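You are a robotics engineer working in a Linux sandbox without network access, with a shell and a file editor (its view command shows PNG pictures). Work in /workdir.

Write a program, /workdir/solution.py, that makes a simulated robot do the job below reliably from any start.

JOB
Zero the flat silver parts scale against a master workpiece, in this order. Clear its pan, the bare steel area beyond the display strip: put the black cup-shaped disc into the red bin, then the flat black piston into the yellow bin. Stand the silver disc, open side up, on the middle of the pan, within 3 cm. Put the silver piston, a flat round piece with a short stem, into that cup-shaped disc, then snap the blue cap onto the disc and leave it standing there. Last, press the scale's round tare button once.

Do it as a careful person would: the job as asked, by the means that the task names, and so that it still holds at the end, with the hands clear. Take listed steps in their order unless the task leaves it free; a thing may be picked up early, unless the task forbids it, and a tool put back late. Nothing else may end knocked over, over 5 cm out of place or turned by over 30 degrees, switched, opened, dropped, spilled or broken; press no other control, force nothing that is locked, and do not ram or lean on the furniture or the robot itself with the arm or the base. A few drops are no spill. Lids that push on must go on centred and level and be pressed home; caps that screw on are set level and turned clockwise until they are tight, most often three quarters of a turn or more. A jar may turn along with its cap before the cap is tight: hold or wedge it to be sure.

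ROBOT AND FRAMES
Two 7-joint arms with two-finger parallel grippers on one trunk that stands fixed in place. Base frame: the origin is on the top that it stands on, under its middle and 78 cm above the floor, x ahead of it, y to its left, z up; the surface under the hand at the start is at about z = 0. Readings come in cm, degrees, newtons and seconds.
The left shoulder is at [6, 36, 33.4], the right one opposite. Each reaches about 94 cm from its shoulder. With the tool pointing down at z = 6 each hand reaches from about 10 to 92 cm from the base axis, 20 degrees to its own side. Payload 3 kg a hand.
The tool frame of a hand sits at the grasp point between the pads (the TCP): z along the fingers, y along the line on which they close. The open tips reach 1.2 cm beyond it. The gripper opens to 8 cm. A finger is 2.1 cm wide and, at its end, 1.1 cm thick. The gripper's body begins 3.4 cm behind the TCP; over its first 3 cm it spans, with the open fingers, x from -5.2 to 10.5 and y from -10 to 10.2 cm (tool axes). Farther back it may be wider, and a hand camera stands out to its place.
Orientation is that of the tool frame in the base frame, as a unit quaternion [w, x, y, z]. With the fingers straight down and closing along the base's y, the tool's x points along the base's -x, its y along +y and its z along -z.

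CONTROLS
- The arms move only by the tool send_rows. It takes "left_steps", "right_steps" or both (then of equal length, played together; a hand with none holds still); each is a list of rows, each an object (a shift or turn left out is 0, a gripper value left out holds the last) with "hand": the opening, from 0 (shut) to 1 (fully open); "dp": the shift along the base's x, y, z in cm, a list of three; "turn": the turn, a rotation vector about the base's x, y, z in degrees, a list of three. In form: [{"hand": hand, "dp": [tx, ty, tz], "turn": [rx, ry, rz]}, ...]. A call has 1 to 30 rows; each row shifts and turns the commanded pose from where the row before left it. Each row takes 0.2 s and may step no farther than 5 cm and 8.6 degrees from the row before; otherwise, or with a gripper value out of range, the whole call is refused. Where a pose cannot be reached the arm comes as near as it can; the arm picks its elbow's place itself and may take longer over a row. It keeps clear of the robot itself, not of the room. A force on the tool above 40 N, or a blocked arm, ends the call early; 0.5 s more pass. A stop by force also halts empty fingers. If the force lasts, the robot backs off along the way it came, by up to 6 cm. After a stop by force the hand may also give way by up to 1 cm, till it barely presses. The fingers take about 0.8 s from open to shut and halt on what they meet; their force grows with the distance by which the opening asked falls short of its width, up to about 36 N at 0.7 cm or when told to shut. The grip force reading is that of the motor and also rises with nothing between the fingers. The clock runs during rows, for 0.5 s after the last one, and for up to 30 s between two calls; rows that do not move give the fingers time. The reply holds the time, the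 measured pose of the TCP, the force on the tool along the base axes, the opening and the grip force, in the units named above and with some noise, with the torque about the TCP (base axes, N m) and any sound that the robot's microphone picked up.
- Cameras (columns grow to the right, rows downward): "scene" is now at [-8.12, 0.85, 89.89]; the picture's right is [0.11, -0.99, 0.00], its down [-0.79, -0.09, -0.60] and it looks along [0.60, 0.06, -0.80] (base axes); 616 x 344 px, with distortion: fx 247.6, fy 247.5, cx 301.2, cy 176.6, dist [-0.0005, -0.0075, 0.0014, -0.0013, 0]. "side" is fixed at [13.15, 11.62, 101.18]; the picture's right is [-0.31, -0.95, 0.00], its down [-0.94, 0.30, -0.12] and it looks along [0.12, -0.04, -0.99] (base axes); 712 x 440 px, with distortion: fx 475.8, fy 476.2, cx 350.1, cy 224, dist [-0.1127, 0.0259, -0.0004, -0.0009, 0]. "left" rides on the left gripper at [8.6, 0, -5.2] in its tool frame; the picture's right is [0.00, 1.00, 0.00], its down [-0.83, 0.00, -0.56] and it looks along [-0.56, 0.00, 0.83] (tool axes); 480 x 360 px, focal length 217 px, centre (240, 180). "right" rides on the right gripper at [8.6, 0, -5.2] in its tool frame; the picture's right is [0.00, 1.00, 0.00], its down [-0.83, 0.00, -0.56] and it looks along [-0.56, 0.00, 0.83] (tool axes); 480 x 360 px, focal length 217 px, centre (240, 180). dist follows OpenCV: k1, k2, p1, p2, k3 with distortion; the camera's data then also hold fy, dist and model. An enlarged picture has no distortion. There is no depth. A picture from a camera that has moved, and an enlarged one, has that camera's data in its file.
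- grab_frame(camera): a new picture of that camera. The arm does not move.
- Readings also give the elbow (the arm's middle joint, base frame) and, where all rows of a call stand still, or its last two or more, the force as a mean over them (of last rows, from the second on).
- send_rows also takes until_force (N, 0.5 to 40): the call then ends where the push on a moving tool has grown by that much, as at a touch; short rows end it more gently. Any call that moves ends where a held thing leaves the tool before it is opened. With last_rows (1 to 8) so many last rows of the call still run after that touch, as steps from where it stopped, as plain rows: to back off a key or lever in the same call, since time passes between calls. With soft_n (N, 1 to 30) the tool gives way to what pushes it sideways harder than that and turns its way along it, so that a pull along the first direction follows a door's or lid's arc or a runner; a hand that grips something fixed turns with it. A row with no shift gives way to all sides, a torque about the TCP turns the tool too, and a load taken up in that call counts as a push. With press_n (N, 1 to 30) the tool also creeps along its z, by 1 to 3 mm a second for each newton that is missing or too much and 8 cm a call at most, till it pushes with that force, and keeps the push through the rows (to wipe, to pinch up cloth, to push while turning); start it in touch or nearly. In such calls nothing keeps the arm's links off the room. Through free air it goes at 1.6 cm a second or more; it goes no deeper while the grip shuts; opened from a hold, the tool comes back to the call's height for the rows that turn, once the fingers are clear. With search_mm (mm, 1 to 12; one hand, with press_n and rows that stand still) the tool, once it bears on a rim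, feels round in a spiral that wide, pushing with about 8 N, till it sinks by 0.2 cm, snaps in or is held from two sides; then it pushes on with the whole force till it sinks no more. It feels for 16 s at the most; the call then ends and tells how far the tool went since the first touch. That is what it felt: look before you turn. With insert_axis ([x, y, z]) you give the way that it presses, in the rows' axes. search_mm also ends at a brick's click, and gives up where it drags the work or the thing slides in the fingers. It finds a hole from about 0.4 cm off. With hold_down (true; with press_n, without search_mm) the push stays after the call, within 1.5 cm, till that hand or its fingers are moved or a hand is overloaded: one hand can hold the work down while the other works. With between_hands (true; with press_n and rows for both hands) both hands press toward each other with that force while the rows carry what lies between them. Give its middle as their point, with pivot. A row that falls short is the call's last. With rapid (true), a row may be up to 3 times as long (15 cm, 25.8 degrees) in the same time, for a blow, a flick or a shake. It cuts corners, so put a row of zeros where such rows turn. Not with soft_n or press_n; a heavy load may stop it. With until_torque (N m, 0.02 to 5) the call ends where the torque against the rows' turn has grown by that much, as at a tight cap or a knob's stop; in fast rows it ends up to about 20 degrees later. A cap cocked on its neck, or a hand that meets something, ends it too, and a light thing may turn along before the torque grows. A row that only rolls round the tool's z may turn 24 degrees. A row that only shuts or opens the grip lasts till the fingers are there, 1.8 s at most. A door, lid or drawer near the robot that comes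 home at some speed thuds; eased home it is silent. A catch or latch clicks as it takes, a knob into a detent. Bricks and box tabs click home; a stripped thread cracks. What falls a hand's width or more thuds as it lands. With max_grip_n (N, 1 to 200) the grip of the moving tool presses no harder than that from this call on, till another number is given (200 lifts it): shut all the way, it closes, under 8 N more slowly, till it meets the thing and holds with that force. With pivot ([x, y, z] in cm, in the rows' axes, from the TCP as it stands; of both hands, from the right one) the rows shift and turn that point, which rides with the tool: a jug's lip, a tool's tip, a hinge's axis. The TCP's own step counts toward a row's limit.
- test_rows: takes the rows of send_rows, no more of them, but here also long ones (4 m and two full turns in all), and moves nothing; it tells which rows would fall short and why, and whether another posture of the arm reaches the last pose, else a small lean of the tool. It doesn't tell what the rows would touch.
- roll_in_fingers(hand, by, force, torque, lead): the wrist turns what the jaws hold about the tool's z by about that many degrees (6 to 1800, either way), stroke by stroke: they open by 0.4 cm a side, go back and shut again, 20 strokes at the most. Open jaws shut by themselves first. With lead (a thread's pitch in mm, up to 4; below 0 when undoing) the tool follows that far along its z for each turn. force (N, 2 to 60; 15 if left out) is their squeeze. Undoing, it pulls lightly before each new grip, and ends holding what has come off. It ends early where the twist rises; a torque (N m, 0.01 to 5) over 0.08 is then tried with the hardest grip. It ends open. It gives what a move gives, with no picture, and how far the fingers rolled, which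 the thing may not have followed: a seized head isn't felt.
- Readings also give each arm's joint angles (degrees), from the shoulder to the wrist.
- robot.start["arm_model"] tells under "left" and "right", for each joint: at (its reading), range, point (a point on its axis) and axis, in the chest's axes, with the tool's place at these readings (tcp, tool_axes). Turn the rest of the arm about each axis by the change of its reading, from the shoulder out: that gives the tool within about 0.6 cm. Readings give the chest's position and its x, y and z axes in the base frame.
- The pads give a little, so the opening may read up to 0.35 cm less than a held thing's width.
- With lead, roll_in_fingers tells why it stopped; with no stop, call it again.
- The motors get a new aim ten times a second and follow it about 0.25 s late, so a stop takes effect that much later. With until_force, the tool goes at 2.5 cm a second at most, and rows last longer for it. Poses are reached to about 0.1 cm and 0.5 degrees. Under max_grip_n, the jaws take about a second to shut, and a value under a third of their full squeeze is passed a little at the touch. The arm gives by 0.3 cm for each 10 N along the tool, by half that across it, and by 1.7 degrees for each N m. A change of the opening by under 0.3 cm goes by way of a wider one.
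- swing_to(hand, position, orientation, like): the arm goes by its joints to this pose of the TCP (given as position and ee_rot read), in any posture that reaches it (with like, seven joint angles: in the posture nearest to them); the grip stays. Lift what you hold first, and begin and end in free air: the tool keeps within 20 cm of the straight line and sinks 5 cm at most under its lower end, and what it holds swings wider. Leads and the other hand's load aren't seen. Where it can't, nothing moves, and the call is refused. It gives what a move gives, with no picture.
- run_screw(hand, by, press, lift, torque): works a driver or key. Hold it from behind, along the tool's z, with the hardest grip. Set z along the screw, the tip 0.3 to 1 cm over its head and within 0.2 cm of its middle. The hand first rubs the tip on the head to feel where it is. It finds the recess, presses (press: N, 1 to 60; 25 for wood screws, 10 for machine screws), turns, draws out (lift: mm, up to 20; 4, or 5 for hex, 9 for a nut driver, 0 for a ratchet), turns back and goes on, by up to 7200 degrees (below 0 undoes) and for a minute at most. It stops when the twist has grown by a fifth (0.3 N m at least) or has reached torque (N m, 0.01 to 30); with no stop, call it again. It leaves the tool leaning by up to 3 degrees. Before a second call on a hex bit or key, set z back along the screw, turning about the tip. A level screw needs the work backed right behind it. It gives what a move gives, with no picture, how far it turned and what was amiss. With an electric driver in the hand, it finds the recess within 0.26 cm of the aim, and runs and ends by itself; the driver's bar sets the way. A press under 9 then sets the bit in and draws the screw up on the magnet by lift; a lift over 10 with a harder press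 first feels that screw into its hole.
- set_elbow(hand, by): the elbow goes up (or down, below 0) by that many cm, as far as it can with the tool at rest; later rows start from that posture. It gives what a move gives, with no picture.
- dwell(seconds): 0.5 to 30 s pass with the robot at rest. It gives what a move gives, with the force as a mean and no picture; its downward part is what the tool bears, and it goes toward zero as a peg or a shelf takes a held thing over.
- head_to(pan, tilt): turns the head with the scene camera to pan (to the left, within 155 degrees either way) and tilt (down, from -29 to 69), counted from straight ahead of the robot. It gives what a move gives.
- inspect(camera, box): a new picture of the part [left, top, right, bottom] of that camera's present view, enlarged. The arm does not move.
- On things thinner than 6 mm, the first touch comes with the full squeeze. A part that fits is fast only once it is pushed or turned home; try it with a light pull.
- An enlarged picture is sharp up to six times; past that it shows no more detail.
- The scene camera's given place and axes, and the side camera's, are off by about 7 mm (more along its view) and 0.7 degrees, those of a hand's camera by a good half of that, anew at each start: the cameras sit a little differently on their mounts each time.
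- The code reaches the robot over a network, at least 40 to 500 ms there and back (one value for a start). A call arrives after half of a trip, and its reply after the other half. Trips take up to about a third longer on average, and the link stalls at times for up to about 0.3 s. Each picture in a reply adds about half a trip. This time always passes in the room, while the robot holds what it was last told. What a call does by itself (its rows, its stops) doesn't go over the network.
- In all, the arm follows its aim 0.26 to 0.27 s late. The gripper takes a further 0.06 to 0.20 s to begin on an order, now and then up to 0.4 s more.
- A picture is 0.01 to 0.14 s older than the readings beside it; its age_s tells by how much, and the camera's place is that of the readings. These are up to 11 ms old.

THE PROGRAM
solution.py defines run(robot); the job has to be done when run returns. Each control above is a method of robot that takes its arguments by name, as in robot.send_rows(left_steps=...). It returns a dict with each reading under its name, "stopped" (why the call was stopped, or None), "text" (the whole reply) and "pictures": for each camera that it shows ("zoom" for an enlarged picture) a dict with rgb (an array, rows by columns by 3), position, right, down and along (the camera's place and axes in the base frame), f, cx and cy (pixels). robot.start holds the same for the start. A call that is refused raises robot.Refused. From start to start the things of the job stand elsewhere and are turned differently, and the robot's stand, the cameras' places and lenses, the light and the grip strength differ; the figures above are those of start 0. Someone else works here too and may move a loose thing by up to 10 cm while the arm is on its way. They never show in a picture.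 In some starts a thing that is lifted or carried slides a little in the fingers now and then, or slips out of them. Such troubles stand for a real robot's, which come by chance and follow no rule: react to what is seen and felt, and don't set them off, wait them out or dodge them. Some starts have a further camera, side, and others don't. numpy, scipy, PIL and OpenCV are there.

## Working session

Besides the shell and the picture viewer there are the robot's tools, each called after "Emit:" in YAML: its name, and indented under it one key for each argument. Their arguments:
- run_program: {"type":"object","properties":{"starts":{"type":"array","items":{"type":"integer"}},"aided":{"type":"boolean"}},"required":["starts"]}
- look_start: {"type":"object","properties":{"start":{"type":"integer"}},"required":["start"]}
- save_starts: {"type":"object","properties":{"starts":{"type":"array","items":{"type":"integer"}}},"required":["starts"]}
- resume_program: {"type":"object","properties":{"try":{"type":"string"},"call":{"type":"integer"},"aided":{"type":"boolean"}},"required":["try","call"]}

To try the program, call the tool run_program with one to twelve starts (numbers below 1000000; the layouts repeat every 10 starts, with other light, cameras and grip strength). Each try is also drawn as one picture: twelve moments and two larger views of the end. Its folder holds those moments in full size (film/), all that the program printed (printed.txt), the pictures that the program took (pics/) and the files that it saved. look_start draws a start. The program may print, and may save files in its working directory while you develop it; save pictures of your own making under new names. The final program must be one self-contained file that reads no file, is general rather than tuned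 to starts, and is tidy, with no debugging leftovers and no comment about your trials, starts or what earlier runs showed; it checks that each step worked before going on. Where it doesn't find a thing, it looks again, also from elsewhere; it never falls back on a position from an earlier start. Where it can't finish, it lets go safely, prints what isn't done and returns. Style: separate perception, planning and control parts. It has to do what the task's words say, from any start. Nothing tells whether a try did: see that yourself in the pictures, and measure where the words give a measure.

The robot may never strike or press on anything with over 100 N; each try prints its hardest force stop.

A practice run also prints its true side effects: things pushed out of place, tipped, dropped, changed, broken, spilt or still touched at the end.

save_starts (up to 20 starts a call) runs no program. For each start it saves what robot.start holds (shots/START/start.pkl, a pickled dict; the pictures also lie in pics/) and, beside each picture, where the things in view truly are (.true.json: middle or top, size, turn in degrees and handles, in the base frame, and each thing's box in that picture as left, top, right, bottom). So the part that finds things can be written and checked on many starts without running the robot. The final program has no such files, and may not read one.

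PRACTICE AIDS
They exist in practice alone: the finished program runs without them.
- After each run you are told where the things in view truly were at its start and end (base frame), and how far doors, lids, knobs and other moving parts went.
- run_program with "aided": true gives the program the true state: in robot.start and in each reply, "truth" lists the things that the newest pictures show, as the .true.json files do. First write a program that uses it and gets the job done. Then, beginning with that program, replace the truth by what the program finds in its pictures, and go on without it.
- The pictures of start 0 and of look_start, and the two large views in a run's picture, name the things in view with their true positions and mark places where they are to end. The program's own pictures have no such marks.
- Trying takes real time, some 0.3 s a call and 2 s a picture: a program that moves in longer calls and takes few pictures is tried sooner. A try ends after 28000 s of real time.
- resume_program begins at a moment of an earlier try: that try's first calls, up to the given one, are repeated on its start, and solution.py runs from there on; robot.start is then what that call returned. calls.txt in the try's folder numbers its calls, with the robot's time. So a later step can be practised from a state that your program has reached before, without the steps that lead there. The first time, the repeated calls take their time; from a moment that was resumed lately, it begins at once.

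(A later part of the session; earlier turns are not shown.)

Emit:
run_program:
  starts: [21,22,23,26,28,29]

```text
start 21: the program crashed; ended at 119 s after 47 calls; force stops 0; side effects: disc black is still touched; picture: runs/012_start21/film.png
truly, at the start (base frame, cm): disc middle [26.0, -6.3, 2.9], turned 133.0 degrees; rejects bin middle [30.3, 30.7, 2.5], turned 11.0 degrees; piston middle [30.8, 4.4, 2.6], turned 67.0 degrees; pistons bin middle [35.9, -24.0, 2.5], turned -4.0 degrees; disc middle [24.5, 16.5, 1.3], turned -167.0 degrees; parts scale pan top [28.3, -0.5, 1.8], turned -90.0 degrees; piston middle [39.4, 4.1, 0.8], turned -43.0 degrees; parts scale tare button middle [20.3, -5.7, 1.9], slid to -0.0 (shut 0.0, open 0.2); disc middle [51.4, 16.1, 16.1], turned 0.0 degrees; pallet plate middle [54.5, 9.8, 13.0], turned 0.0 degrees; emergency stop middle [44.0, 44.9, 8.1], slid to 0.0 (shut 0.0, open 0.8); conveyor stop button middle [38.2, 44.9, 6.0], slid to -0.0 (shut 0.0, open 0.4); conveyor start button middle [38.2, 48.8, 6.0], slid to -0.0 (shut 0.0, open 0.4); belt speed dial middle [39.1, 53.5, 6.4], turned to 0.0 degrees (shut -45.0, open 45.0); cap middle [37.0, -12.5, 0.4], turned 0.0 degrees; main switch middle [44.6, 60.3, 6.4], turned to 90.0 degrees (shut 0.0, open 90.0)
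truly, at the end (base frame, cm): disc middle [25.9, 27.9, 6.1], turned 143.0 degrees; rejects bin middle [30.4, 34.7, 2.5], turned -2.0 degrees; piston middle [30.8, 4.4, 2.6], turned 67.0 degrees; pistons bin middle [35.9, -24.0, 2.5], turned -4.0 degrees; disc middle [24.5, 16.5, 1.3], turned -167.0 degrees; parts scale pan top [28.3, -0.5, 1.8], turned -90.0 degrees; piston middle [39.4, 4.1, 0.8], turned -43.0 degrees; parts scale tare button middle [20.3, -5.7, 1.9], slid to -0.0 (shut 0.0, open 0.2); conveyor stop button middle [38.2, 44.9, 6.0], slid to -0.0 (shut 0.0, open 0.4); conveyor start button middle [38.2, 48.8, 6.0], slid to -0.0 (shut 0.0, open 0.4); emergency stop middle [44.0, 44.9, 8.1], slid to 0.0 (shut 0.0, open 0.8); belt speed dial middle [39.1, 53.5, 6.4], turned to 0.0 degrees (shut -45.0, open 45.0); disc middle [51.4, 16.1, 16.1], turned 0.0 degrees; parts scale middle [26.5, -0.5, 0.9], turned -90.0 degrees; pallet gate middle [42.1, 70.0, 13.5], slid to 0.0 (shut 0.0, open 2.4); disc tray middle [21.5, 60.0, 0.8], turned 0.0 degrees
truly, parts that move: parts scale tare button slides from 0 (shut) to 2 (open) mm: -0 at the start, -0 to -0 on the way, -0 at the end; emergency stop slides from 0 (shut) to 8 (open) mm: 0 at the start, 0 to 0 on the way, 0 at the end; conveyor stop button slides from 0 (shut) to 4 (open) mm: -0 at the start, -0 to -0 on the way, -0 at the end; conveyor start button slides from 0 (shut) to 4 (open) mm: -0 at the start, -0 to -0 on the way, -0 at the end; belt speed dial turns from -45 (shut) to 45 (open) degrees: 0 at the start, 0 to 0 on the way, 0 at the end; main switch turns from 0 (shut) to 90 (open) degrees: 90 at the start, 90 to 90 on the way, 90 at the end; pallet gate slides from 0 (shut) to 24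 (open) mm: 0 at the start, 0 to 0 on the way, 0 at the end; destination switch turns from -45 (shut) to 45 (open) degrees: -45 at the start, -45 to -45 on the way, -45 at the end
Setback: the right arm did not arrive (out of reach).
Setback: the right arm did not arrive (out of reach).
Setback: the right arm did not arrive (out of reach).
Setback: the right arm did not arrive (out of reach).
Setback: the right arm did not arrive (out of reach).
Setback: the right arm did not arrive (out of reach).
Not done: put the black disc into the red bin; put the black piston into the yellow bin; stand the silver disc on the pan; put the silver piston into the disc; snap the blue cap on; press the tare button.
Traceback (most recent call last):
  File "solution.py", line 1495, in run
    Job(robot).run()
    ~~~~~~~~~~~~~~^^
  File "solution.py", line 1487, in run
    self.put_aside()
    ~~~~~~~~~~~~~~^^
  File "solution.py", line 1242, in put_aside
    self.set_down(self.carry(free_spots(self.world, self.arm.held()[0]), 1.2, tilt=20))
                  ~~~~~~~~~~^^^^^^^^^^^^^^^^^^^^^^^^^^^^^^^^^^^^^^^^^^^^^^^^^^^^^^^^^^
  File "solution.py", line 1220, in carry
    self.travel(pose.shifted(above * UP), lowest=min(arm.point[2], pose.point[2]) + 0.7)
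    ~~~~~~~~~~~^^^^^^^^^^^^^^^^^^^^^^^^^^^^^^^^^^^^^^^^^^^^^^^^^^^^^^^^^^^^^^^^^^^^^^^^^
  File "solution.py", line 1028, in travel
    arm.follow([pose for k, pose in enumerate(route) if pose.point[2] < 24 or k % 2] + [goal])
    ~~~~~~~~~~^^^^^^^^^^^^^^^^^^^^^^^^^^^^^^^^^^^^^^^^^^^^^^^^^^^^^^^^^^^^^^^^^^^^^^^^^^^^^^^^
  File "solution.py", line 934, in follow
    raise Setback(f"the {self.side} arm did not arrive ({stopped or 'out of reach'})")
<run_path>.Setback: the right arm did not arrive (out of reach)

start 22: the program ran to its end; ended at 1816 s after 899 calls; force stops 0; side effects: none; picture: runs/012_start22/film.png
truly, at the start (base frame, cm): disc middle [26.4, -9.1, 2.9], turned 82.0 degrees; rejects bin middle [28.5, 18.9, 2.5], turned -75.0 degrees; piston middle [24.3, -2.6, 2.6], turned -93.0 degrees; pistons bin middle [39.5, -29.2, 2.5], turned 172.0 degrees; disc middle [15.5, 9.5, 1.3], turned 166.0 degrees; parts scale pan top [23.3, -4.8, 1.8], turned -90.0 degrees; piston middle [35.5, -1.4, 0.8], turned -10.0 degrees; parts scale tare button middle [15.3, -10.0, 1.9], slid to -0.0 (shut 0.0, open 0.2); disc middle [46.4, 11.1, 16.1], turned 0.0 degrees; pallet plate middle [49.5, 4.8, 13.0], turned 0.0 degrees; emergency stop middle [39.0, 39.9, 8.1], slid to 0.0 (shut 0.0, open 0.8); conveyor stop button middle [33.2, 39.9, 6.0], slid to -0.0 (shut 0.0, open 0.4); conveyor start button middle [33.2, 43.8, 6.0], slid to -0.0 (shut 0.0, open 0.4); belt speed dial middle [34.1, 48.5, 6.4], turned to 0.0 degrees (shut -45.0, open 45.0); cap middle [32.0, -16.8, 0.4], turned 0.0 degrees
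truly, at the end (base frame, cm): disc middle [28.9, 18.7, 1.4], turned 45.0 degrees; rejects bin middle [28.5, 18.9, 2.5], turned -75.0 degrees; piston middle [39.9, -29.1, 1.1], turned -120.0 degrees; pistons bin middle [39.5, -29.2, 2.5], turned 172.0 degrees; disc middle [23.2, -4.4, 3.1], turned 166.0 degrees; parts scale pan top [23.3, -4.8, 1.8], turned -90.0 degrees; piston middle [33.1, -4.6, 0.8], turned -128.0 degrees; parts scale tare button middle [15.3, -10.0, 1.9], slid to -0.0 (shut 0.0, open 0.2); pallet gate middle [37.1, 65.0, 13.5], slid to 0.0 (shut 0.0, open 2.4); press lever middle [33.5, 90.5, 32.0], turned to -0.0 degrees (shut 0.0, open 90.0); destination switch middle [34.3, 55.3, 6.4], turned to -45.0 degrees (shut -45.0, open 45.0); main switch middle [39.6, 55.3, 6.4], turned to 90.0 degrees (shut 0.0, open 90.0); belt speed dial middle [34.1, 48.5, 6.4], turned to 0.0 degrees (shut -45.0, open 45.0); emergency stop middle [39.0, 39.9, 8.1], slid to 0.0 (shut 0.0, open 0.8); conveyor start button middle [33.2, 43.8, 6.0], slid to -0.0 (shut 0.0, open 0.4); conveyor stop button middle [33.2, 39.9, 6.0], slid to -0.0 (shut 0.0, open 0.4)
truly, parts that move: parts scale tare button slides from 0 (shut) to 2 (open) mm: -0 at the start, -0 to -0 on the way, -0 at the end; emergency stop slides from 0 (shut) to 8 (open) mm: 0 at the start, 0 to 0 on the way, 0 at the end; conveyor stop button slides from 0 (shut) to 4 (open) mm: -0 at the start, -0 to -0 on the way, -0 at the end; conveyor start button slides from 0 (shut) to 4 (open) mm: -0 at the start, -0 to -0 on the way, -0 at the end; belt speed dial turns from -45 (shut) to 45 (open) degrees: 0 at the start, 0 to 0 on the way, 0 at the end; pallet gate slides from 0 (shut) to 24 (open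) mm: 0 at the start, 0 to 0 on the way, 0 at the end; press lever turns from 0 (shut) to 90 (open) degrees: -0 at the start, -0 to -0 on the way, -0 at the end; destination switch turns from -45 (shut) to 45 (open) degrees: -45 at the start, -45 to -45 on the way, -45 at the end
Setback: the black disc was not where it had been seen.
Setback: the silver piston does not go into the silver disc.
Setback: the silver piston does not go into the silver disc.
Setback: the silver piston does not go into the silver disc.
Setback: the silver piston does not go into the silver disc.
Setback: the silver piston does not go into the silver disc.
Setback: the silver piston does not go into the silver disc.
Not done: put the silver piston into the disc; snap the blue cap on; press the tare button.

start 23: the program ran to its end; ended at 94 s after 47 calls; force stops 0; side effects: none; picture: runs/012_start23/film.png
truly, at the start (base frame, cm): disc middle [25.1, 2.6, 2.9], turned -81.0 degrees; rejects bin middle [26.4, 27.0, 2.5], turned -171.0 degrees; piston middle [23.5, 10.1, 2.6], turned 99.0 degrees; pistons bin middle [40.6, -28.5, 2.5], turned 78.0 degrees; disc middle [17.5, 17.0, 1.3], turned 0.0 degrees; parts scale pan top [20.8, 6.1, 1.8], turned -90.0 degrees; piston middle [36.9, 4.2, 0.8], turned -70.0 degrees; parts scale tare button middle [12.8, 0.9, 1.9], slid to -0.0 (shut 0.0, open 0.2); pallet plate middle [49.5, 9.8, 13.0], turned 0.0 degrees; disc middle [46.4, 16.1, 16.1], turned 0.0 degrees; emergency stop middle [39.0, 44.9, 8.1], slid to 0.0 (shut 0.0, open 0.8); conveyor stop button middle [33.2, 44.9, 6.0], slid to -0.0 (shut 0.0, open 0.4); conveyor start button middle [33.2, 48.8, 6.0], slid to -0.0 (shut 0.0, open 0.4); belt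 speed dial middle [34.1, 53.5, 6.4], turned to 0.0 degrees (shut -45.0, open 45.0); main switch middle [39.6, 60.3, 6.4], turned to 90.0 degrees (shut 0.0, open 90.0); cap middle [29.5, -6.0, 0.4], turned 0.0 degrees
truly, at the end (base frame, cm): disc middle [16.2, 5.1, 2.9], turned -94.0 degrees; rejects bin middle [26.4, 27.0, 2.5], turned -171.0 degrees; piston middle [23.5, 10.1, 2.6], turned 99.0 degrees; pistons bin middle [40.6, -28.5, 2.5], turned 78.0 degrees; disc middle [17.5, 17.0, 1.3], turned 0.0 degrees; parts scale pan top [20.8, 6.1, 1.8], turned -90.0 degrees; piston middle [36.9, 4.2, 0.8], turned -70.0 degrees; parts scale tare button middle [12.8, 0.9, 1.9], slid to -0.0 (shut 0.0, open 0.2); pallet gate middle [37.1, 70.0, 13.5], slid to 0.0 (shut 0.0, open 2.4); destination switch middle [34.3, 60.3, 6.4], turned to -45.0 degrees (shut -45.0, open 45.0); belt speed dial middle [34.1, 53.5, 6.4], turned to 0.0 degrees (shut -45.0, open 45.0); main switch middle [39.6, 60.3, 6.4], turned to 90.0 degrees (shut 0.0, open 90.0); emergency stop middle [39.0, 44.9, 8.1], slid to 0.0 (shut 0.0, open 0.8); conveyor start button middle [33.2, 48.8, 6.0], slid to -0.0 (shut 0.0, open 0.4); conveyor stop button middle [33.2, 44.9, 6.0], slid to -0.0 (shut 0.0, open 0.4); press lever middle [33.5, 95.5, 32.0], turned to -0.0 degrees (shut 0.0, open 90.0)
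truly, parts that move: parts scale tare button slides from 0 (shut) to 2 (open) mm: -0 at the start, -0 to -0 on the way, -0 at the end; emergency stop slides from 0 (shut) to 8 (open) mm: 0 at the start, 0 to 0 on the way, 0 at the end; conveyor stop button slides from 0 (shut) to 4 (open) mm: -0 at the start, -0 to -0 on the way, -0 at the end; conveyor start button slides from 0 (shut) to 4 (open) mm: -0 at the start, -0 to -0 on the way, -0 at the end; belt speed dial turns from -45 (shut) to 45 (open) degrees: 0 at the start, 0 to 0 on the way, 0 at the end; main switch turns from 0 (shut) to 90 (open) degrees: 90 at the start, 90 to 90 on the way, 90 at the end; pallet gate slides from 0 (shut) to 24 (open) mm: 0 at the start, 0 to 0 on the way, 0 at the end; destination switch turns from -45 (shut) to 45 (open) degrees: -45 at the start, -45 to -45 on the way, -45 at the end
Setback: the black disc was not where it had been seen.
Setback: there is no free way for the hand.
Setback: there is no free way for the hand.
Setback: there is no free way for the hand.
Setback: there is no free way for the hand.
Setback: there is no free way for the hand.
Not done: put the black disc into the red bin; put the black piston into the yellow bin; stand the silver disc on the pan; put the silver piston into the disc; snap the blue cap on; press the tare button.

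start 26: the program ran to its end; ended at 1027 s after 506 calls; force stops 0; side effects: none; picture: runs/012_start26/film.png
truly, at the start (base frame, cm): disc middle [26.9, 1.2, 2.9], turned -35.0 degrees; rejects bin middle [38.2, 29.2, 2.5], turned -23.0 degrees; piston middle [35.4, 6.0, 2.6], turned 106.0 degrees; pistons bin middle [41.5, -18.4, 2.5], turned 107.0 degrees; disc middle [19.7, 17.7, 1.3], turned -88.0 degrees; parts scale pan top [31.8, 6.1, 1.8], turned -90.0 degrees; piston middle [40.5, 10.0, 0.8], turned 0.0 degrees; parts scale tare button middle [23.8, 0.9, 1.9], slid to -0.0 (shut 0.0, open 0.2); emergency stop middle [39.0, 44.9, 8.1], slid to 0.0 (shut 0.0, open 0.8); disc middle [46.4, 16.1, 16.1], turned 0.0 degrees; pallet plate middle [49.5, 9.8, 13.0], turned 0.0 degrees; conveyor stop button middle [33.2, 44.9, 6.0], slid to -0.0 (shut 0.0, open 0.4); conveyor start button middle [33.2, 48.8, 6.0], slid to -0.0 (shut 0.0, open 0.4); belt speed dial middle [34.1, 53.5, 6.4], turned to 0.0 degrees (shut -45.0, open 45.0); main switch middle [39.6, 60.3, 6.4], turned to 90.0 degrees (shut 0.0, open 90.0); cap middle [40.5, -6.0, 0.4], turned 0.0 degrees
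truly, at the end (base frame, cm): disc middle [36.2, 29.3, 1.4], turned -36.0 degrees; rejects bin middle [38.2, 29.2, 2.5], turned -23.0 degrees; piston middle [41.3, -18.3, 1.1], turned 82.0 degrees; pistons bin middle [41.5, -18.4, 2.5], turned 107.0 degrees; disc middle [31.8, 6.0, 3.1], turned -87.0 degrees; parts scale pan top [31.8, 6.1, 1.8], turned -90.0 degrees; piston middle [40.5, 10.0, 0.8], turned 0.0 degrees; parts scale tare button middle [23.8, 0.9, 1.9], slid to -0.0 (shut 0.0, open 0.2); pallet gate middle [37.1, 70.0, 13.5], slid to 0.0 (shut 0.0, open 2.4); destination switch middle [34.3, 60.3, 6.4], turned to -45.0 degrees (shut -45.0, open 45.0); belt speed dial middle [34.1, 53.5, 6.4], turned to 0.0 degrees (shut -45.0, open 45.0); main switch middle [39.6, 60.3, 6.4], turned to 90.0 degrees (shut 0.0, open 90.0); emergency stop middle [39.0, 44.9, 8.1], slid to 0.0 (shut 0.0, open 0.8); conveyor start button middle [33.2, 48.8, 6.0], slid to -0.0 (shut 0.0, open 0.4); conveyor stop button middle [33.2, 44.9, 6.0], slid to -0.0 (shut 0.0, open 0.4); press lever middle [33.5, 95.5, 32.0], turned to -0.0 degrees (shut 0.0, open 90.0)
truly, parts that move: parts scale tare button slides from 0 (shut) to 2 (open) mm: -0 at the start, -0 to -0 on the way, -0 at the end; emergency stop slides from 0 (shut) to 8 (open) mm: 0 at the start, 0 to 0 on the way, 0 at the end; conveyor stop button slides from 0 (shut) to 4 (open) mm: -0 at the start, -0 to -0 on the way, -0 at the end; conveyor start button slides from 0 (shut) to 4 (open) mm: -0 at the start, -0 to -0 on the way, -0 at the end; belt speed dial turns from -45 (shut) to 45 (open) degrees: 0 at the start, 0 to 0 on the way, 0 at the end; main switch turns from 0 (shut) to 90 (open) degrees: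 90 at the start, 90 to 90 on the way, 90 at the end; destination switch turns from -45 (shut) to 45 (open) degrees: -45 at the start, -45 to -45 on the way, -45 at the end; pallet gate slides from 0 (shut) to 24 (open) mm: 0 at the start, 0 to 0 on the way, 0 at the end
Setback: the black piston was no longer under the fingers.
Setback: could not get at the silver piston.
Setback: could not get at the silver piston.
Setback: could not get at the silver piston.
Setback: could not get at the silver piston.
Setback: could not get at the silver piston.
Setback: could not get at the silver piston.
Not done: put the silver piston into the disc; snap the blue cap on; press the tare button.

start 28: the program crashed; ended at 267 s after 102 calls; force stops 0; side effects: piston is still touched; picture: runs/012_start28/film.png
truly, at the start (base frame, cm): disc middle [22.1, -13.1, 2.9], turned 97.0 degrees; rejects bin middle [23.7, 18.7, 2.5], turned -157.0 degrees; piston middle [23.3, -4.4, 2.6], turned 0.0 degrees; pistons bin middle [27.2, -35.9, 2.5], turned -140.0 degrees; disc middle [14.9, 6.4, 1.3], turned 97.0 degrees; parts scale pan top [23.3, -7.9, 1.8], turned -90.0 degrees; piston middle [39.8, 0.6, 0.8], turned 28.0 degrees; parts scale tare button middle [15.3, -13.1, 1.9], slid to -0.0 (shut 0.0, open 0.2); disc middle [46.4, 11.1, 16.1], turned 0.0 degrees; pallet plate middle [49.5, 4.8, 13.0], turned 0.0 degrees; emergency stop middle [39.0, 39.9, 8.1], slid to 0.0 (shut 0.0, open 0.8)
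truly, at the end (base frame, cm): disc middle [23.6, 19.0, 1.4], turned 138.0 degrees; rejects bin middle [23.7, 18.7, 2.5], turned -157.0 degrees; piston middle [26.9, -34.2, 6.8], turned 1.0 degrees; pistons bin middle [27.2, -35.9, 2.5], turned -140.0 degrees; disc middle [14.9, 6.4, 1.3], turned 97.0 degrees; parts scale pan top [23.3, -7.9, 1.8], turned -90.0 degrees; piston middle [39.8, 0.6, 0.8], turned 28.0 degrees; parts scale tare button middle [15.3, -13.1, 1.9], slid to -0.0 (shut 0.0, open 0.2); cap middle [32.0, -20.0, 0.4], turned 0.0 degrees; parts scale middle [21.5, -7.9, 0.9], turned -90.0 degrees
truly, parts that move: parts scale tare button slides from 0 (shut) to 2 (open) mm: -0 at the start, -0 to -0 on the way, -0 at the end; emergency stop slides from 0 (shut) to 8 (open) mm: 0 at the start, 0 to 0 on the way, 0 at the end; pallet gate slides from 0 (shut) to 24 (open) mm: 0 at the start, 0 to 0 on the way, 0 at the end; destination switch turns from -45 (shut) to 45 (open) degrees: -45 at the start, -45 to -45 on the way, -45 at the end; main switch turns from 0 (shut) to 90 (open) degrees: 90 at the start, 90 to 90 on the way, 90 at the end; belt speed dial turns from -45 (shut) to 45 (open) degrees: 0 at the start, 0 to 0 on the way, 0 at the end; conveyor start button slides from 0 (shut) to 4 (open) mm: -0 at the start, -0 to -0 on the way, -0 at the end; conveyor stop button slides from 0 (shut) to 4 (open) mm: -0 at the start, -0 to -0 on the way, -0 at the end
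Setback: the left arm did not arrive (out of reach).
Setback: the left arm did not arrive (out of reach).
Setback: the left arm did not arrive (out of reach).
Setback: the left arm did not arrive (out of reach).
Setback: the left arm did not arrive (out of reach).
Setback: the left arm did not arrive (out of reach).
Not done: put the black piston into the yellow bin; stand the silver disc on the pan; put the silver piston into the disc; snap the blue cap on; press the tare button.
Traceback (most recent call last):
  File "solution.py", line 1495, in run
    Job(robot).run()
    ~~~~~~~~~~~~~~^^
  File "solution.py", line 1487, in run
    self.put_aside()
    ~~~~~~~~~~~~~~^^
  File "solution.py", line 1242, in put_aside
    self.set_down(self.carry(free_spots(self.world, self.arm.held()[0]), 1.2, tilt=20))
                  ~~~~~~~~~~^^^^^^^^^^^^^^^^^^^^^^^^^^^^^^^^^^^^^^^^^^^^^^^^^^^^^^^^^^
  File "solution.py", line 1220, in carry
    self.travel(pose.shifted(above * UP), lowest=min(arm.point[2], pose.point[2]) + 0.7)
    ~~~~~~~~~~~^^^^^^^^^^^^^^^^^^^^^^^^^^^^^^^^^^^^^^^^^^^^^^^^^^^^^^^^^^^^^^^^^^^^^^^^^
  File "solution.py", line 1028, in travel
    arm.follow([pose for k, pose in enumerate(route) if pose.point[2] < 24 or k % 2] + [goal])
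    ~~~~~~~~~~^^^^^^^^^^^^^^^^^^^^^^^^^^^^^^^^^^^^^^^^^^^^^^^^^^^^^^^^^^^^^^^^^^^^^^^^^^^^^^^^
  File "solution.py", line 934, in follow
    raise Setback(f"the {self.side} arm did not arrive ({stopped or 'out of reach'})")
<run_path>.Setback: the left arm did not arrive (out of reach)

start 29: the program ran to its end; ended at 461 s after 176 calls; force stops 0; side effects: none; picture: runs/012_start29/film.png
truly, at the start (base frame, cm): disc middle [30.7, -10.6, 2.9], turned 72.0 degrees; rejects bin middle [32.4, 23.5, 2.5], turned 101.0 degrees; piston middle [29.7, -3.0, 2.6], turned 47.0 degrees; pistons bin middle [37.8, -38.9, 2.5], turned -180.0 degrees; disc middle [29.2, 9.7, 1.3], turned -141.0 degrees; parts scale pan top [28.3, -7.9, 1.8], turned -90.0 degrees; piston middle [44.6, 0.3, 0.8], turned -21.0 degrees; parts scale tare button middle [20.3, -13.1, 1.9], slid to -0.0 (shut 0.0, open 0.2); disc middle [51.4, 6.1, 16.1], turned 0.0 degrees; pallet plate middle [54.5, -0.2, 13.0], turned 0.0 degrees; emergency stop middle [44.0, 34.9, 8.1], slid to 0.0 (shut 0.0, open 0.8); cap middle [37.0, -19.9, 0.4], turned 0.0 degrees; conveyor stop button middle [38.2, 34.9, 6.0], slid to -0.0 (shut 0.0, open 0.4); conveyor start button middle [38.2, 38.8, 6.0], slid to -0.0 (shut 0.0, open 0.4); belt speed dial middle [39.1, 43.5, 6.4], turned to 0.0 degrees (shut -45.0, open 45.0)
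truly, at the end (base frame, cm): disc middle [32.0, 23.3, 1.4], turned 52.0 degrees; rejects bin middle [32.4, 23.5, 2.5], turned 101.0 degrees; piston middle [39.4, -39.3, 1.1], turned 48.0 degrees; pistons bin middle [37.8, -38.9, 2.5], turned -179.0 degrees; disc middle [28.3, -8.0, 3.1], turned -141.0 degrees; parts scale pan top [28.3, -7.9, 1.8], turned -90.0 degrees; piston middle [28.3, -8.0, 3.1], turned -51.0 degrees; parts scale tare button middle [20.3, -13.1, 1.9], slid to -0.0 (shut 0.0, open 0.2); pallet gate middle [42.1, 60.0, 13.5], slid to 0.0 (shut 0.0, open 2.4); press lever middle [38.5, 85.5, 32.0], turned to -0.0 degrees (shut 0.0, open 90.0); destination switch middle [39.3, 50.3, 6.4], turned to -45.0 degrees (shut -45.0, open 45.0); main switch middle [44.6, 50.3, 6.4], turned to 90.0 degrees (shut 0.0, open 90.0); belt speed dial middle [39.1, 43.5, 6.4], turned to 0.0 degrees (shut -45.0, open 45.0); press ram middle [35.0, 90.0, 19.5], slid to 0.0 (shut 0.0, open 6.6); conveyor start button middle [38.2, 38.8, 6.0], slid to -0.0 (shut 0.0, open 0.4); emergency stop middle [44.0, 34.9, 8.1], slid to 0.0 (shut 0.0, open 0.8)
truly, parts that move: parts scale tare button slides from 0 (shut) to 2 (open) mm: -0 at the start, -0 to -0 on the way, -0 at the end; emergency stop slides from 0 (shut) to 8 (open) mm: 0 at the start, 0 to 0 on the way, 0 at the end; conveyor stop button slides from 0 (shut) to 4 (open) mm: -0 at the start, -0 to -0 on the way, -0 at the end; conveyor start button slides from 0 (shut) to 4 (open) mm: -0 at the start, -0 to -0 on the way, -0 at the end; belt speed dial turns from -45 (shut) to 45 (open) degrees: 0 at the start, 0 to 0 on the way, 0 at the end; pallet gate slides from 0 (shut) to 24 (open) mm: 0 at the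 start, 0 to 0 on the way, 0 at the end; destination switch turns from -45 (shut) to 45 (open) degrees: -45 at the start, -45 to -45 on the way, -45 at the end; main switch turns from 0 (shut) to 90 (open) degrees: 90 at the start, 90 to 90 on the way, 90 at the end
Done.
```

```bash
cd /workdir && wc -l src/*.py && cat src/a_head.py && cat src/c_plan.py
```

```text
  121 src/a_head.py
  468 src/b_see.py
  279 src/c_plan.py
  627 src/d_ctrl.py
 1495 total
"""Zero the parts scale against a master workpiece.

The file has four parts: the shapes of the things, perception (pictures in, places out),
planning (places in, hand poses out) and control (the arms and the steps of the job).
Lengths are in cm, angles in degrees, forces in newtons, places in the base frame.
"""
import itertools
from dataclasses import dataclass, replace

import cv2
import numpy as np
from scipy.optimize import least_squares, minimize
from scipy.signal import correlate
from scipy.spatial.transform import Rotation

UP = np.array([0.0, 0.0, 1.0])


def turned(yaw):
    """The matrix of a turn about the vertical."""
    return Rotation.from_euler("z", yaw, degrees=True).as_matrix()


def flat_distance(a, b):
    return float(np.hypot(a[0] - b[0], a[1] - b[1]))


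# ======================================================================================
# Shapes
# ======================================================================================

@dataclass(frozen=True)
class Shape:
    """A round thing, measured from the middle of its foot."""
    colour: str
    solids: tuple       # tubes: inner radius, outer radius, bottom, top
    edges: tuple        # circular edges that show from near by: radius, height
    marks: tuple        # circular edges that show from afar: radius, height, weight
    face: tuple         # a circle on its upper face: radius, height
    grip_height: float = 0.0
    grip_width: float = 0.0
    most_lean: float = 20.0     # of the fingers that take it
    least_score: float = 0.47   # of a fit that counts as a sighting

    @property
    def radius(self):
        return max(solid[1] for solid in self.solids)

    @property
    def height(self):
        return max(solid[3] for solid in self.solids)


def cup_shape(colour, top, grip_height):
    return Shape(colour, ((0, 2.0, 0, 0.5), (1.5, 2.0, 0, top)),
                 ((1.935, top), (1.56, top), (1.995, top - 0.07), (1.5, top - 0.07), (0.4, 0.5)),
                 ((1.97, top, 0.55), (1.53, top, 0.45)), (1.75, top), grip_height, 4.0)


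def piston_shape(colour):
    return Shape(colour, ((0, 1.43, 0, 0.6), (0, 1.48, 0.2, 0.33), (0, 0.4, 0, 1.6)),
                 ((1.365, 0.6), (1.425, 0.535), (1.425, 0.38), (1.475, 0.33), (1.475, 0.2), (0.335, 1.6), (0.4, 1.52)),
                 ((1.41, 0.55, 0.75), (0.38, 1.6, 0.25)), (0.95, 0.6), 1.97, 0.8, least_score=0.4)


SHAPES = {
    "black disc": cup_shape("black", 2.1, 1.9),
    "black piston": piston_shape("black"),
    "silver disc": cup_shape("silver", 2.5, 2.0),
    "silver piston": piston_shape("silver"),
    "blue cap": Shape("blue", ((0, 1.45, 0, 0.4), (0, 2.0, 0.4, 0.8)),
                      ((1.935, 0.8), (1.995, 0.735), (2.0, 0.48), (0.45, 0.8)),
                      ((1.98, 0.75, 1.0),), (1.2, 0.8), 1.55, 4.0, most_lean=10.0),
    "tare button": Shape("black", ((0, 0.9, 0, 0.25),), ((0.9, 0.2), (0.9, 0.02)),
                         ((0.9, 0.15, 1.0),), (0.75, 0.25)),
}
# The silver disc with the silver piston down on its floor; the edges are the piston's.
SEATED_PISTON = Shape("silver", ((1.5, 2.0, 0, 2.5), (0, 1.43, 0, 1.1), (0, 0.4, 0, 2.1)),
                      ((1.365, 1.1), (1.425, 1.035), (0.335, 2.1), (0.4, 2.02)), (), (0.3, 2.1), least_score=0.4)
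CAP_SEAT = 2.1      # the height of the cap's foot over the disc's when it is on

SCALE_HALF, SCALE_TOP, SCALE_CORNER = (8.35, 7.85), 1.8, 1.7
PAN_MIDDLE, TARE_BUTTON, DISPLAY = (1.8, 0.0), (-6.2, -5.2), (-6.15, 0.0)   # in the scale's frame
DISPLAY_HALF = (1.25, 3.0)
BIN_HALF, BIN_TOP, BIN_LOW_END, BIN_SLOPE_START, BIN_FLOOR = (7.5, 5.0), 5.0, 3.0, 2.3, 0.3
PALLET_HALF, PALLET_TOP, PALLET_HOLE, PALLET_HOLE_RADIUS = (5.75, 9.25), 15.2, (3.15, 6.35), 2.15

CAMERA_PLACE = np.array([8.6, 0.0, -5.2])       # of a hand's camera, in the tool frame
CAMERA_AXES = ((0, 1, 0), (-0.8275, 0, -0.5615), (-0.5615, 0, 0.8275))      # right, down, along
FINGER_TIP = 1.2


def finger_boxes(opening):
    """Lower and upper corners of the boxes that hold the two fingers, in the tool frame."""
    boxes = []
    for side in (-1, 1):
        for thickness, back, front in ((1.25, -0.9, FINGER_TIP), (2.0, -2.0, -0.7), (2.8, -3.4, -1.8)):
            y = sorted((side * opening / 2, side * (opening / 2 + thickness)))
            boxes.append(((-1.05, y[0], back), (1.05, y[1], front)))
    return boxes


@dataclass(frozen=True)
class Place:
    """Where an oblong thing stands."""
    x: float
    y: float
    yaw: float

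    def __repr__(self): return f"({self.x:.1f},{self.y:.1f},{self.yaw:.0f})"  # LOG

    def point(self, local, z=0.0):
        return np.array([self.x, self.y, 0.0]) + turned(self.yaw) @ [local[0], local[1], z]

    def local(self, points):
        return (np.asarray(points, float) - [self.x, self.y, 0.0]) @ turned(self.yaw)

    def covers(self, points, half, margin=0.0):
        return (np.abs(self.local(points)[..., :2]) <= np.add(half, margin)).all(-1)


# ======================================================================================
# Planning
# ======================================================================================

SHOULDERS = {"left": np.array([6.0, 36.0, 33.4]), "right": np.array([6.0, -36.0, 33.4])}
OUTWARD = {"left": 1, "right": -1}
HOVER = 7.0         # from this far back along the tool, the hand looks at its work

# The conveyor and what stands by it, as boxes in the pallet's frame.
STATION = (((-5.75, -9.25, 14.5), (5.75, 9.25, 15.2)),      # pallet
           ((-4.8, -8, 10.8), (4.8, 8, 14.5)),              # its carrier
           ((-5.2, -8.4, 15.2), (5.2, 8.4, 17.4)),          # workpieces on it
           ((-4.5, -9, 0), (3, -2.5, 10.8)),                # leg
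           ((-2.5, -9, 6), (60, 80, 11)),                   # beams
           ((-9.5, 22, 0), (-2, 30, 13.5)),                 # sensor bracket
           ((-21, 31, 0), (-8, 56, 7)),                     # control panel
           ((-12.7, 33, 0), (-8.3, 37.3, 8.7)))             # emergency stop
CAMERA_POLE = ((-12, -3.5, 0), (7.5, 3.5, 100))

# The hand and the wrist without the fingers, as boxes in the tool frame.
HAND = (((-3.2, -10.2, -9.5), (3.2, 10.2, -3.4)),
        ((-5.2, -3.2, -8.0), (-3.2, 3.2, -3.8)),
        ((7.2, -1.3, -7.8), (10.5, 1.3, -4.2)),
        ((3.2, -1.3, -9.5), (9.0, 1.3, -6.0)),
        ((2.0, -7.5, -13.5), (7.5, -2.0, -10.3)))
WRIST = ((4.5, -15.5, -9.5), (5.6, -20.0, -15.5))           # radius, back, front


@dataclass(frozen=True)
class Pose:
    """A pose of the tool: pointing down, leant toward its heading by `pitch`, turned by `yaw`."""
    point: np.ndarray
    yaw: float = 0.0
    pitch: float = 0.0

    @property
    def axes(self):
        (c, d), (s, t) = np.cos(np.radians([self.yaw, self.pitch])), np.sin(np.radians([self.yaw, self.pitch]))
        return np.array([[-c * d, -s, c * t], [-s * d, c, s * t], [-t, 0, -d]])

    def shifted(self, shift):
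        return replace(self, point=self.point + shift)

    def backed(self, distance):
        return self.shifted(-distance * self.axes[:, 2])

    def raised_to(self, z):
        return self.backed(max(z - self.point[2], 0) / -self.axes[2, 2])


def box_points(lower, upper, spacing=1.2):
    ticks = [np.linspace(a, b, int(np.ceil((b - a) / spacing)) + 1) for a, b in zip(lower, upper)]
    points = np.array(list(itertools.product(*ticks)))
    return points[(np.isclose(points, lower) | np.isclose(points, upper)).any(1)]


def tube_points(radius, bottom, top):
    return np.array([(x, y, z) for x, y in circle(radius)[::6]
                     for z in np.linspace(bottom, top, int(np.ceil((top - bottom) / 1.2)) + 1)])


HAND_POINTS = np.vstack([box_points(*box) for box in HAND] + [tube_points(*tube) for tube in WRIST])


@dataclass(frozen=True)
class Load:
    """A part in the fingers: its foot and its axis in the tool frame."""
    name: str
    foot: np.ndarray
    axis: np.ndarray

    def points(self):
        points = np.vstack([tube_points(*solid[1:]) for solid in SHAPES[self.name].solids])
        return self.foot + points @ frame_about(self.axis).T

    @property
    def upright_pitch(self):
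        """The lean of the tool at which the part stands upright."""
        return float(np.degrees(np.arctan2(-self.axis[0], -self.axis[2])))

    def pose_for(self, foot, yaw, pitch):
        """The pose that brings the part's foot to this place."""
        return Pose(foot - Pose(foot, yaw, pitch).axes @ self.foot, yaw, pitch)


def planned_load(name, pitch):
    """How a standing part sits in fingers that take it with this lean."""
    lean = np.radians(abs(pitch))
    height = SHAPES[name].grip_height + max(1.05 * np.sin(lean) - FINGER_TIP * (1 - np.cos(lean)), 0)
    axis = UP @ Pose(UP, 0, pitch).axes
    return Load(name, -height * axis, axis)


def tool_points(opening, load=None):
    parts = [HAND_POINTS] + [box_points(*box) for box in finger_boxes(opening)]
    return np.vstack(parts + ([load.points()] if load else []))


class Obstacles:
    """Everything known but the named parts, as upright boxes and cylinders, widened for safety."""

    def __init__(self, world, without=()):
        origin = Place(0, 0, 0)
        solids = [(origin, (-200, -200, -10), (200, 200, 0), 0), (origin, *CAMERA_POLE, 0.5)]
        if world.pallet:
            solids += [(world.pallet, np.subtract(lower, 0.4 * UP), np.add(upper, 0.4 * UP), 0.5)
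                       for lower, upper in STATION]
        if world.scale:
            solids.append((world.scale, (*np.negative(SCALE_HALF), 0), (*SCALE_HALF, SCALE_TOP), 0.3))
        x, y = BIN_HALF
        for place in world.bins.values():
            solids += [(place, (*lower, 0), (*upper, BIN_TOP), 0.5) for lower, upper in (
                ((-x, -y), (x, 0.3 - y)), ((-x, y - 0.3), (x, y)), ((-x, -y), (0.3 - x, y)), ((x - 0.3, -y), (x, y)))]
        solids += [(Place(foot[0], foot[1], 0), (0, 0, 0), (0, 0, foot[2] + SHAPES[name].height), SHAPES[name].radius + 0.2)
                   for name, foot in world.parts.items() if name not in without]
        middles = [np.add(lower, upper) / 2 for _, lower, upper, _ in solids]
        self.middle = np.array([solid[0].point(middle, middle[2]) for solid, middle in zip(solids, middles)])
        self.axes = np.array([turned(solid[0].yaw) for solid in solids])
        self.half = np.array([np.subtract(upper, lower) / 2 for _, lower, upper, _ in solids])
        self.margin = np.array([solid[3] for solid in solids])

    def distances(self, points, which=slice(None), height_weight=1.0):
        out = np.abs((points - self.middle[which, None]) @ self.axes[which]) - self.half[which, None]
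        beside = (np.hypot(np.maximum(out[..., 0], 0), np.maximum(out[..., 1], 0))
                  + np.minimum(np.maximum(out[..., 0], out[..., 1]), 0) - self.margin[which, None])
        above = height_weight * out[..., 2]
        return np.hypot(np.maximum(beside, 0), np.maximum(above, 0)) + np.minimum(np.maximum(beside, above), 0)

    def gaps(self, pose, points, height_weight=1.0):
        """How far the tool's points stay from each obstacle. Heights are known best and may count for more."""
        gaps = self.distances(pose.backed(8).point[None])[:, 0] - 14
        near = gaps < 2
        gaps[near] = self.distances(pose.point + points @ pose.axes.T, near, height_weight).min(1)
        return gaps


def bearing(side, point):
    return float(np.degrees(np.arctan2(*(point - SHOULDERS[side])[1::-1])))


def strain(side, pose):
    """What a pose costs the arm; infinite where it is beyond its reach or its wrist's travel."""
    along = pose.axes[:, 2]
    flange = pose.point - 20.7 * along - SHOULDERS[side]
    inward = along * (flange @ along) - flange
    span = np.linalg.norm(flange + 8.8 * inward / np.linalg.norm(inward))
    twist = OUTWARD[side] * (bearing(side, pose.point) - pose.yaw)
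    if not (23 < span < 70.5 and -105 < twist < 170):
        return np.inf
    return 0.5 * max(28 - span, 0) + 0.5 * max(span - 65, 0) + (twist / 110) ** 2


def headings(side, point):
    return 10.0 * np.round(bearing(side, point) / 10) + np.arange(-170, 171, 10)


def best_stance(side, obstacles, points, options, approach=(0, 1.5, 3, 5, HOVER, 10, 13)):
    """Of the (cost, pose) options, the cheapest once reach and room along its approach are counted."""
    ranked = [(cost + max(strain(side, pose), strain(side, pose.backed(min(approach[-1], HOVER + 2)))), pose)
              for cost, pose in options]
    best = (np.inf, None)
    for cost, pose in sorted(ranked, key=lambda option: option[0]):
        if cost >= best[0]:
            break
        gaps = np.inf
        for distance in approach:
            gaps = np.minimum(gaps, obstacles.gaps(pose.backed(distance), points, 2.0))
            if gaps.min() < -0.02:
                break
        else:
            cost += 1.5 * np.sum(np.maximum(1.5 - gaps, 0) ** 2)
            best = min(best, (cost, pose), key=lambda option: option[0])
    return best


def open_width(name):
    return SHAPES[name].grip_width + 1.8


def bin_spots(place):
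    """Places for a part's foot in a bin, each with its cost: off the middle or above the floor is worse."""
    return [(0.3 * abs(along) + 1.2 * drop, place.point((along, 0), BIN_FLOOR + drop))
            for along in (0, -2, 2, -3.5, 3.5) for drop in (0, 1, 2)]


def free_spots(world, near):
    """Level places on the table or the pan with nothing else near by, each with its cost."""
    points = Grid(near, 14, 2.0).points().reshape(-1, 3)
    points[:, 2] = world.floor(points)
    room = Obstacles(world).distances(points + 0.05 * UP, height_weight=100).min(0)
    level = world.scale.covers(points, SCALE_HALF, -2.5) & (world.scale.local(points)[:, 0] > -2) | (points[:, 2] == 0)
    return [(0.3 * flat_distance(point, near), point) for point in points[(room > 2.6) & level]]


def plan_release(side, world, load, spots, yaw, tilt):
    """The pose in which the hand lets go of its load on one of the (cost, foot) spots,
    with about this yaw, and with the load tilted by no more than `tilt`."""
    options = [(cost + 0.01 * abs(heading - yaw) + 0.15 * abs(lean), load.pose_for(foot, heading, load.upright_pitch + lean))
               for cost, foot in spots for heading in headings(side, foot) for lean in np.arange(-tilt, tilt + 1, 10)]
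    obstacles = Obstacles(world, [load.name, *world.parts_at(spots[0][1])])
    return best_stance(side, obstacles, tool_points(SHAPES[load.name].grip_width + 1.0), options)


def plan_grasp(world, name, spots, tilt, side_costs):
    """The arm and the grasp with which a part is best taken to one of the spots."""
    foot, points = world.parts[name], tool_points(open_width(name))
    obstacles = Obstacles(world, world.parts_at(foot))
    best = (np.inf, None, None)
    for side, pitch in itertools.product(sorted(side_costs, key=side_costs.get), (0, 5, -5, 10, -10, 15, -15, 20, -20)):
        cost = side_costs[side] + 0.12 * abs(pitch)
        if cost < best[0] and abs(pitch) <= SHAPES[name].most_lean:
            load = planned_load(name, pitch)
            taking, grasp = best_stance(side, obstacles, points,
                                        [(cost, load.pose_for(foot, yaw, pitch)) for yaw in headings(side, foot)])
            if taking < best[0]:
                leaving, _ = plan_release(side, world, load, spots, grasp.yaw, tilt)
                best = min(best, (taking + leaving, side, grasp), key=lambda option: option[0])
    return best[1:]


def plan_press(world, point, side_costs):
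    """The arm and the pose with which shut fingertips best rest on a point."""
    obstacles, points = Obstacles(world, world.parts_at(point)), tool_points(0)
    plans = [(*best_stance(side, obstacles, points,
                           [(cost + 0.3 * abs(pitch), Pose(point, yaw, pitch).backed(FINGER_TIP))
                            for yaw in headings(side, point) for pitch in (0, -5, 5)]), side)
             for side, cost in side_costs.items()]
    _, pose, side = min(plans, key=lambda plan: plan[0])
    return side, pose


def plan_look(side, world, point, yaw, opening, distance=HOVER + 2):
    """A free pose from which the hand's camera sees a point from near by, with about this yaw."""
    options = [(0.03 * abs(heading - yaw) + 0.1 * abs(pitch) + 0.3 * more, Pose(point, heading, pitch).backed(distance + more))
               for heading in headings(side, point) for pitch in (0, -15, 15) for more in (0, 4, 8, 14)]
    return best_stance(side, Obstacles(world), tool_points(opening), options, approach=(0, 3, 6))[1]


def sweep(start, goal, pivot=None):
    """Poses from one to another, on a straight line or on an arc round a shoulder."""
    count = int(max(np.linalg.norm(goal.point - start.point) / 1.2, abs(goal.yaw - start.yaw) / 5,
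                    abs(goal.pitch - start.pitch) / 4)) + 1
    ends = np.array([[*pose.point, pose.yaw, pose.pitch] for pose in (start, goal)])
    if pivot is not None:
        spokes = (ends[:, :2] - pivot[:2]) @ [1, 1j]
        ends[:, 0], ends[:, 1] = np.abs(spokes), np.angle(spokes)
    values = np.linspace(ends[0], ends[1], count + 1)[1:]
    if pivot is not None:
        values[:, :2] = pivot[:2] + values[:, :1] * np.column_stack([np.cos(values[:, 1]), np.sin(values[:, 1])])
    return [Pose(value[:3], value[3], value[4]) for value in values]


def crossings(side, start, goal):
    """Ways from one pose to another: straight, round the shoulder, and round either corner."""
    yield sweep(start, goal)
    yield sweep(start, goal, SHOULDERS[side])
    for first, second in ((start, goal), (goal, start)):
        corner = Pose(np.array([first.point[0], second.point[1], max(start.point[2], goal.point[2])]),
                      (start.yaw + goal.yaw) / 2, (start.pitch + goal.pitch) / 2)
        yield sweep(start, corner) + sweep(corner, goal)


def plan_route(side, obstacles, points, start, goal, lowest):
    """The lowest free way, no lower than `lowest`: up or back along the tool, across, and in again."""
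    def free(poses, room):
        return all(obstacles.gaps(pose, points).min() > room for pose in poses)

    ends = min(obstacles.gaps(pose, points).min() for pose in (start, goal))
    for height in lowest + np.array([0, 0.7, 1.5, 2.5, 3.5, 5, 7, 10, 13, 16, 20, 25]):
        for lift in (Pose.raised_to, lambda pose, z: pose.shifted(max(z - pose.point[2], 0) * UP)):
            leave, arrive = lift(start, height), lift(goal, height)
            out, into = sweep(start, leave), sweep(arrive, goal)
            if free(out + into, min(ends - 0.1, 0.2)) and free((leave, arrive), 0.45):
                for across in crossings(side, leave, arrive):
                    if all(strain(side, pose) < np.inf for pose in across[2:]) and free(across, 0.45):
                        return out + across + into
    return None
```

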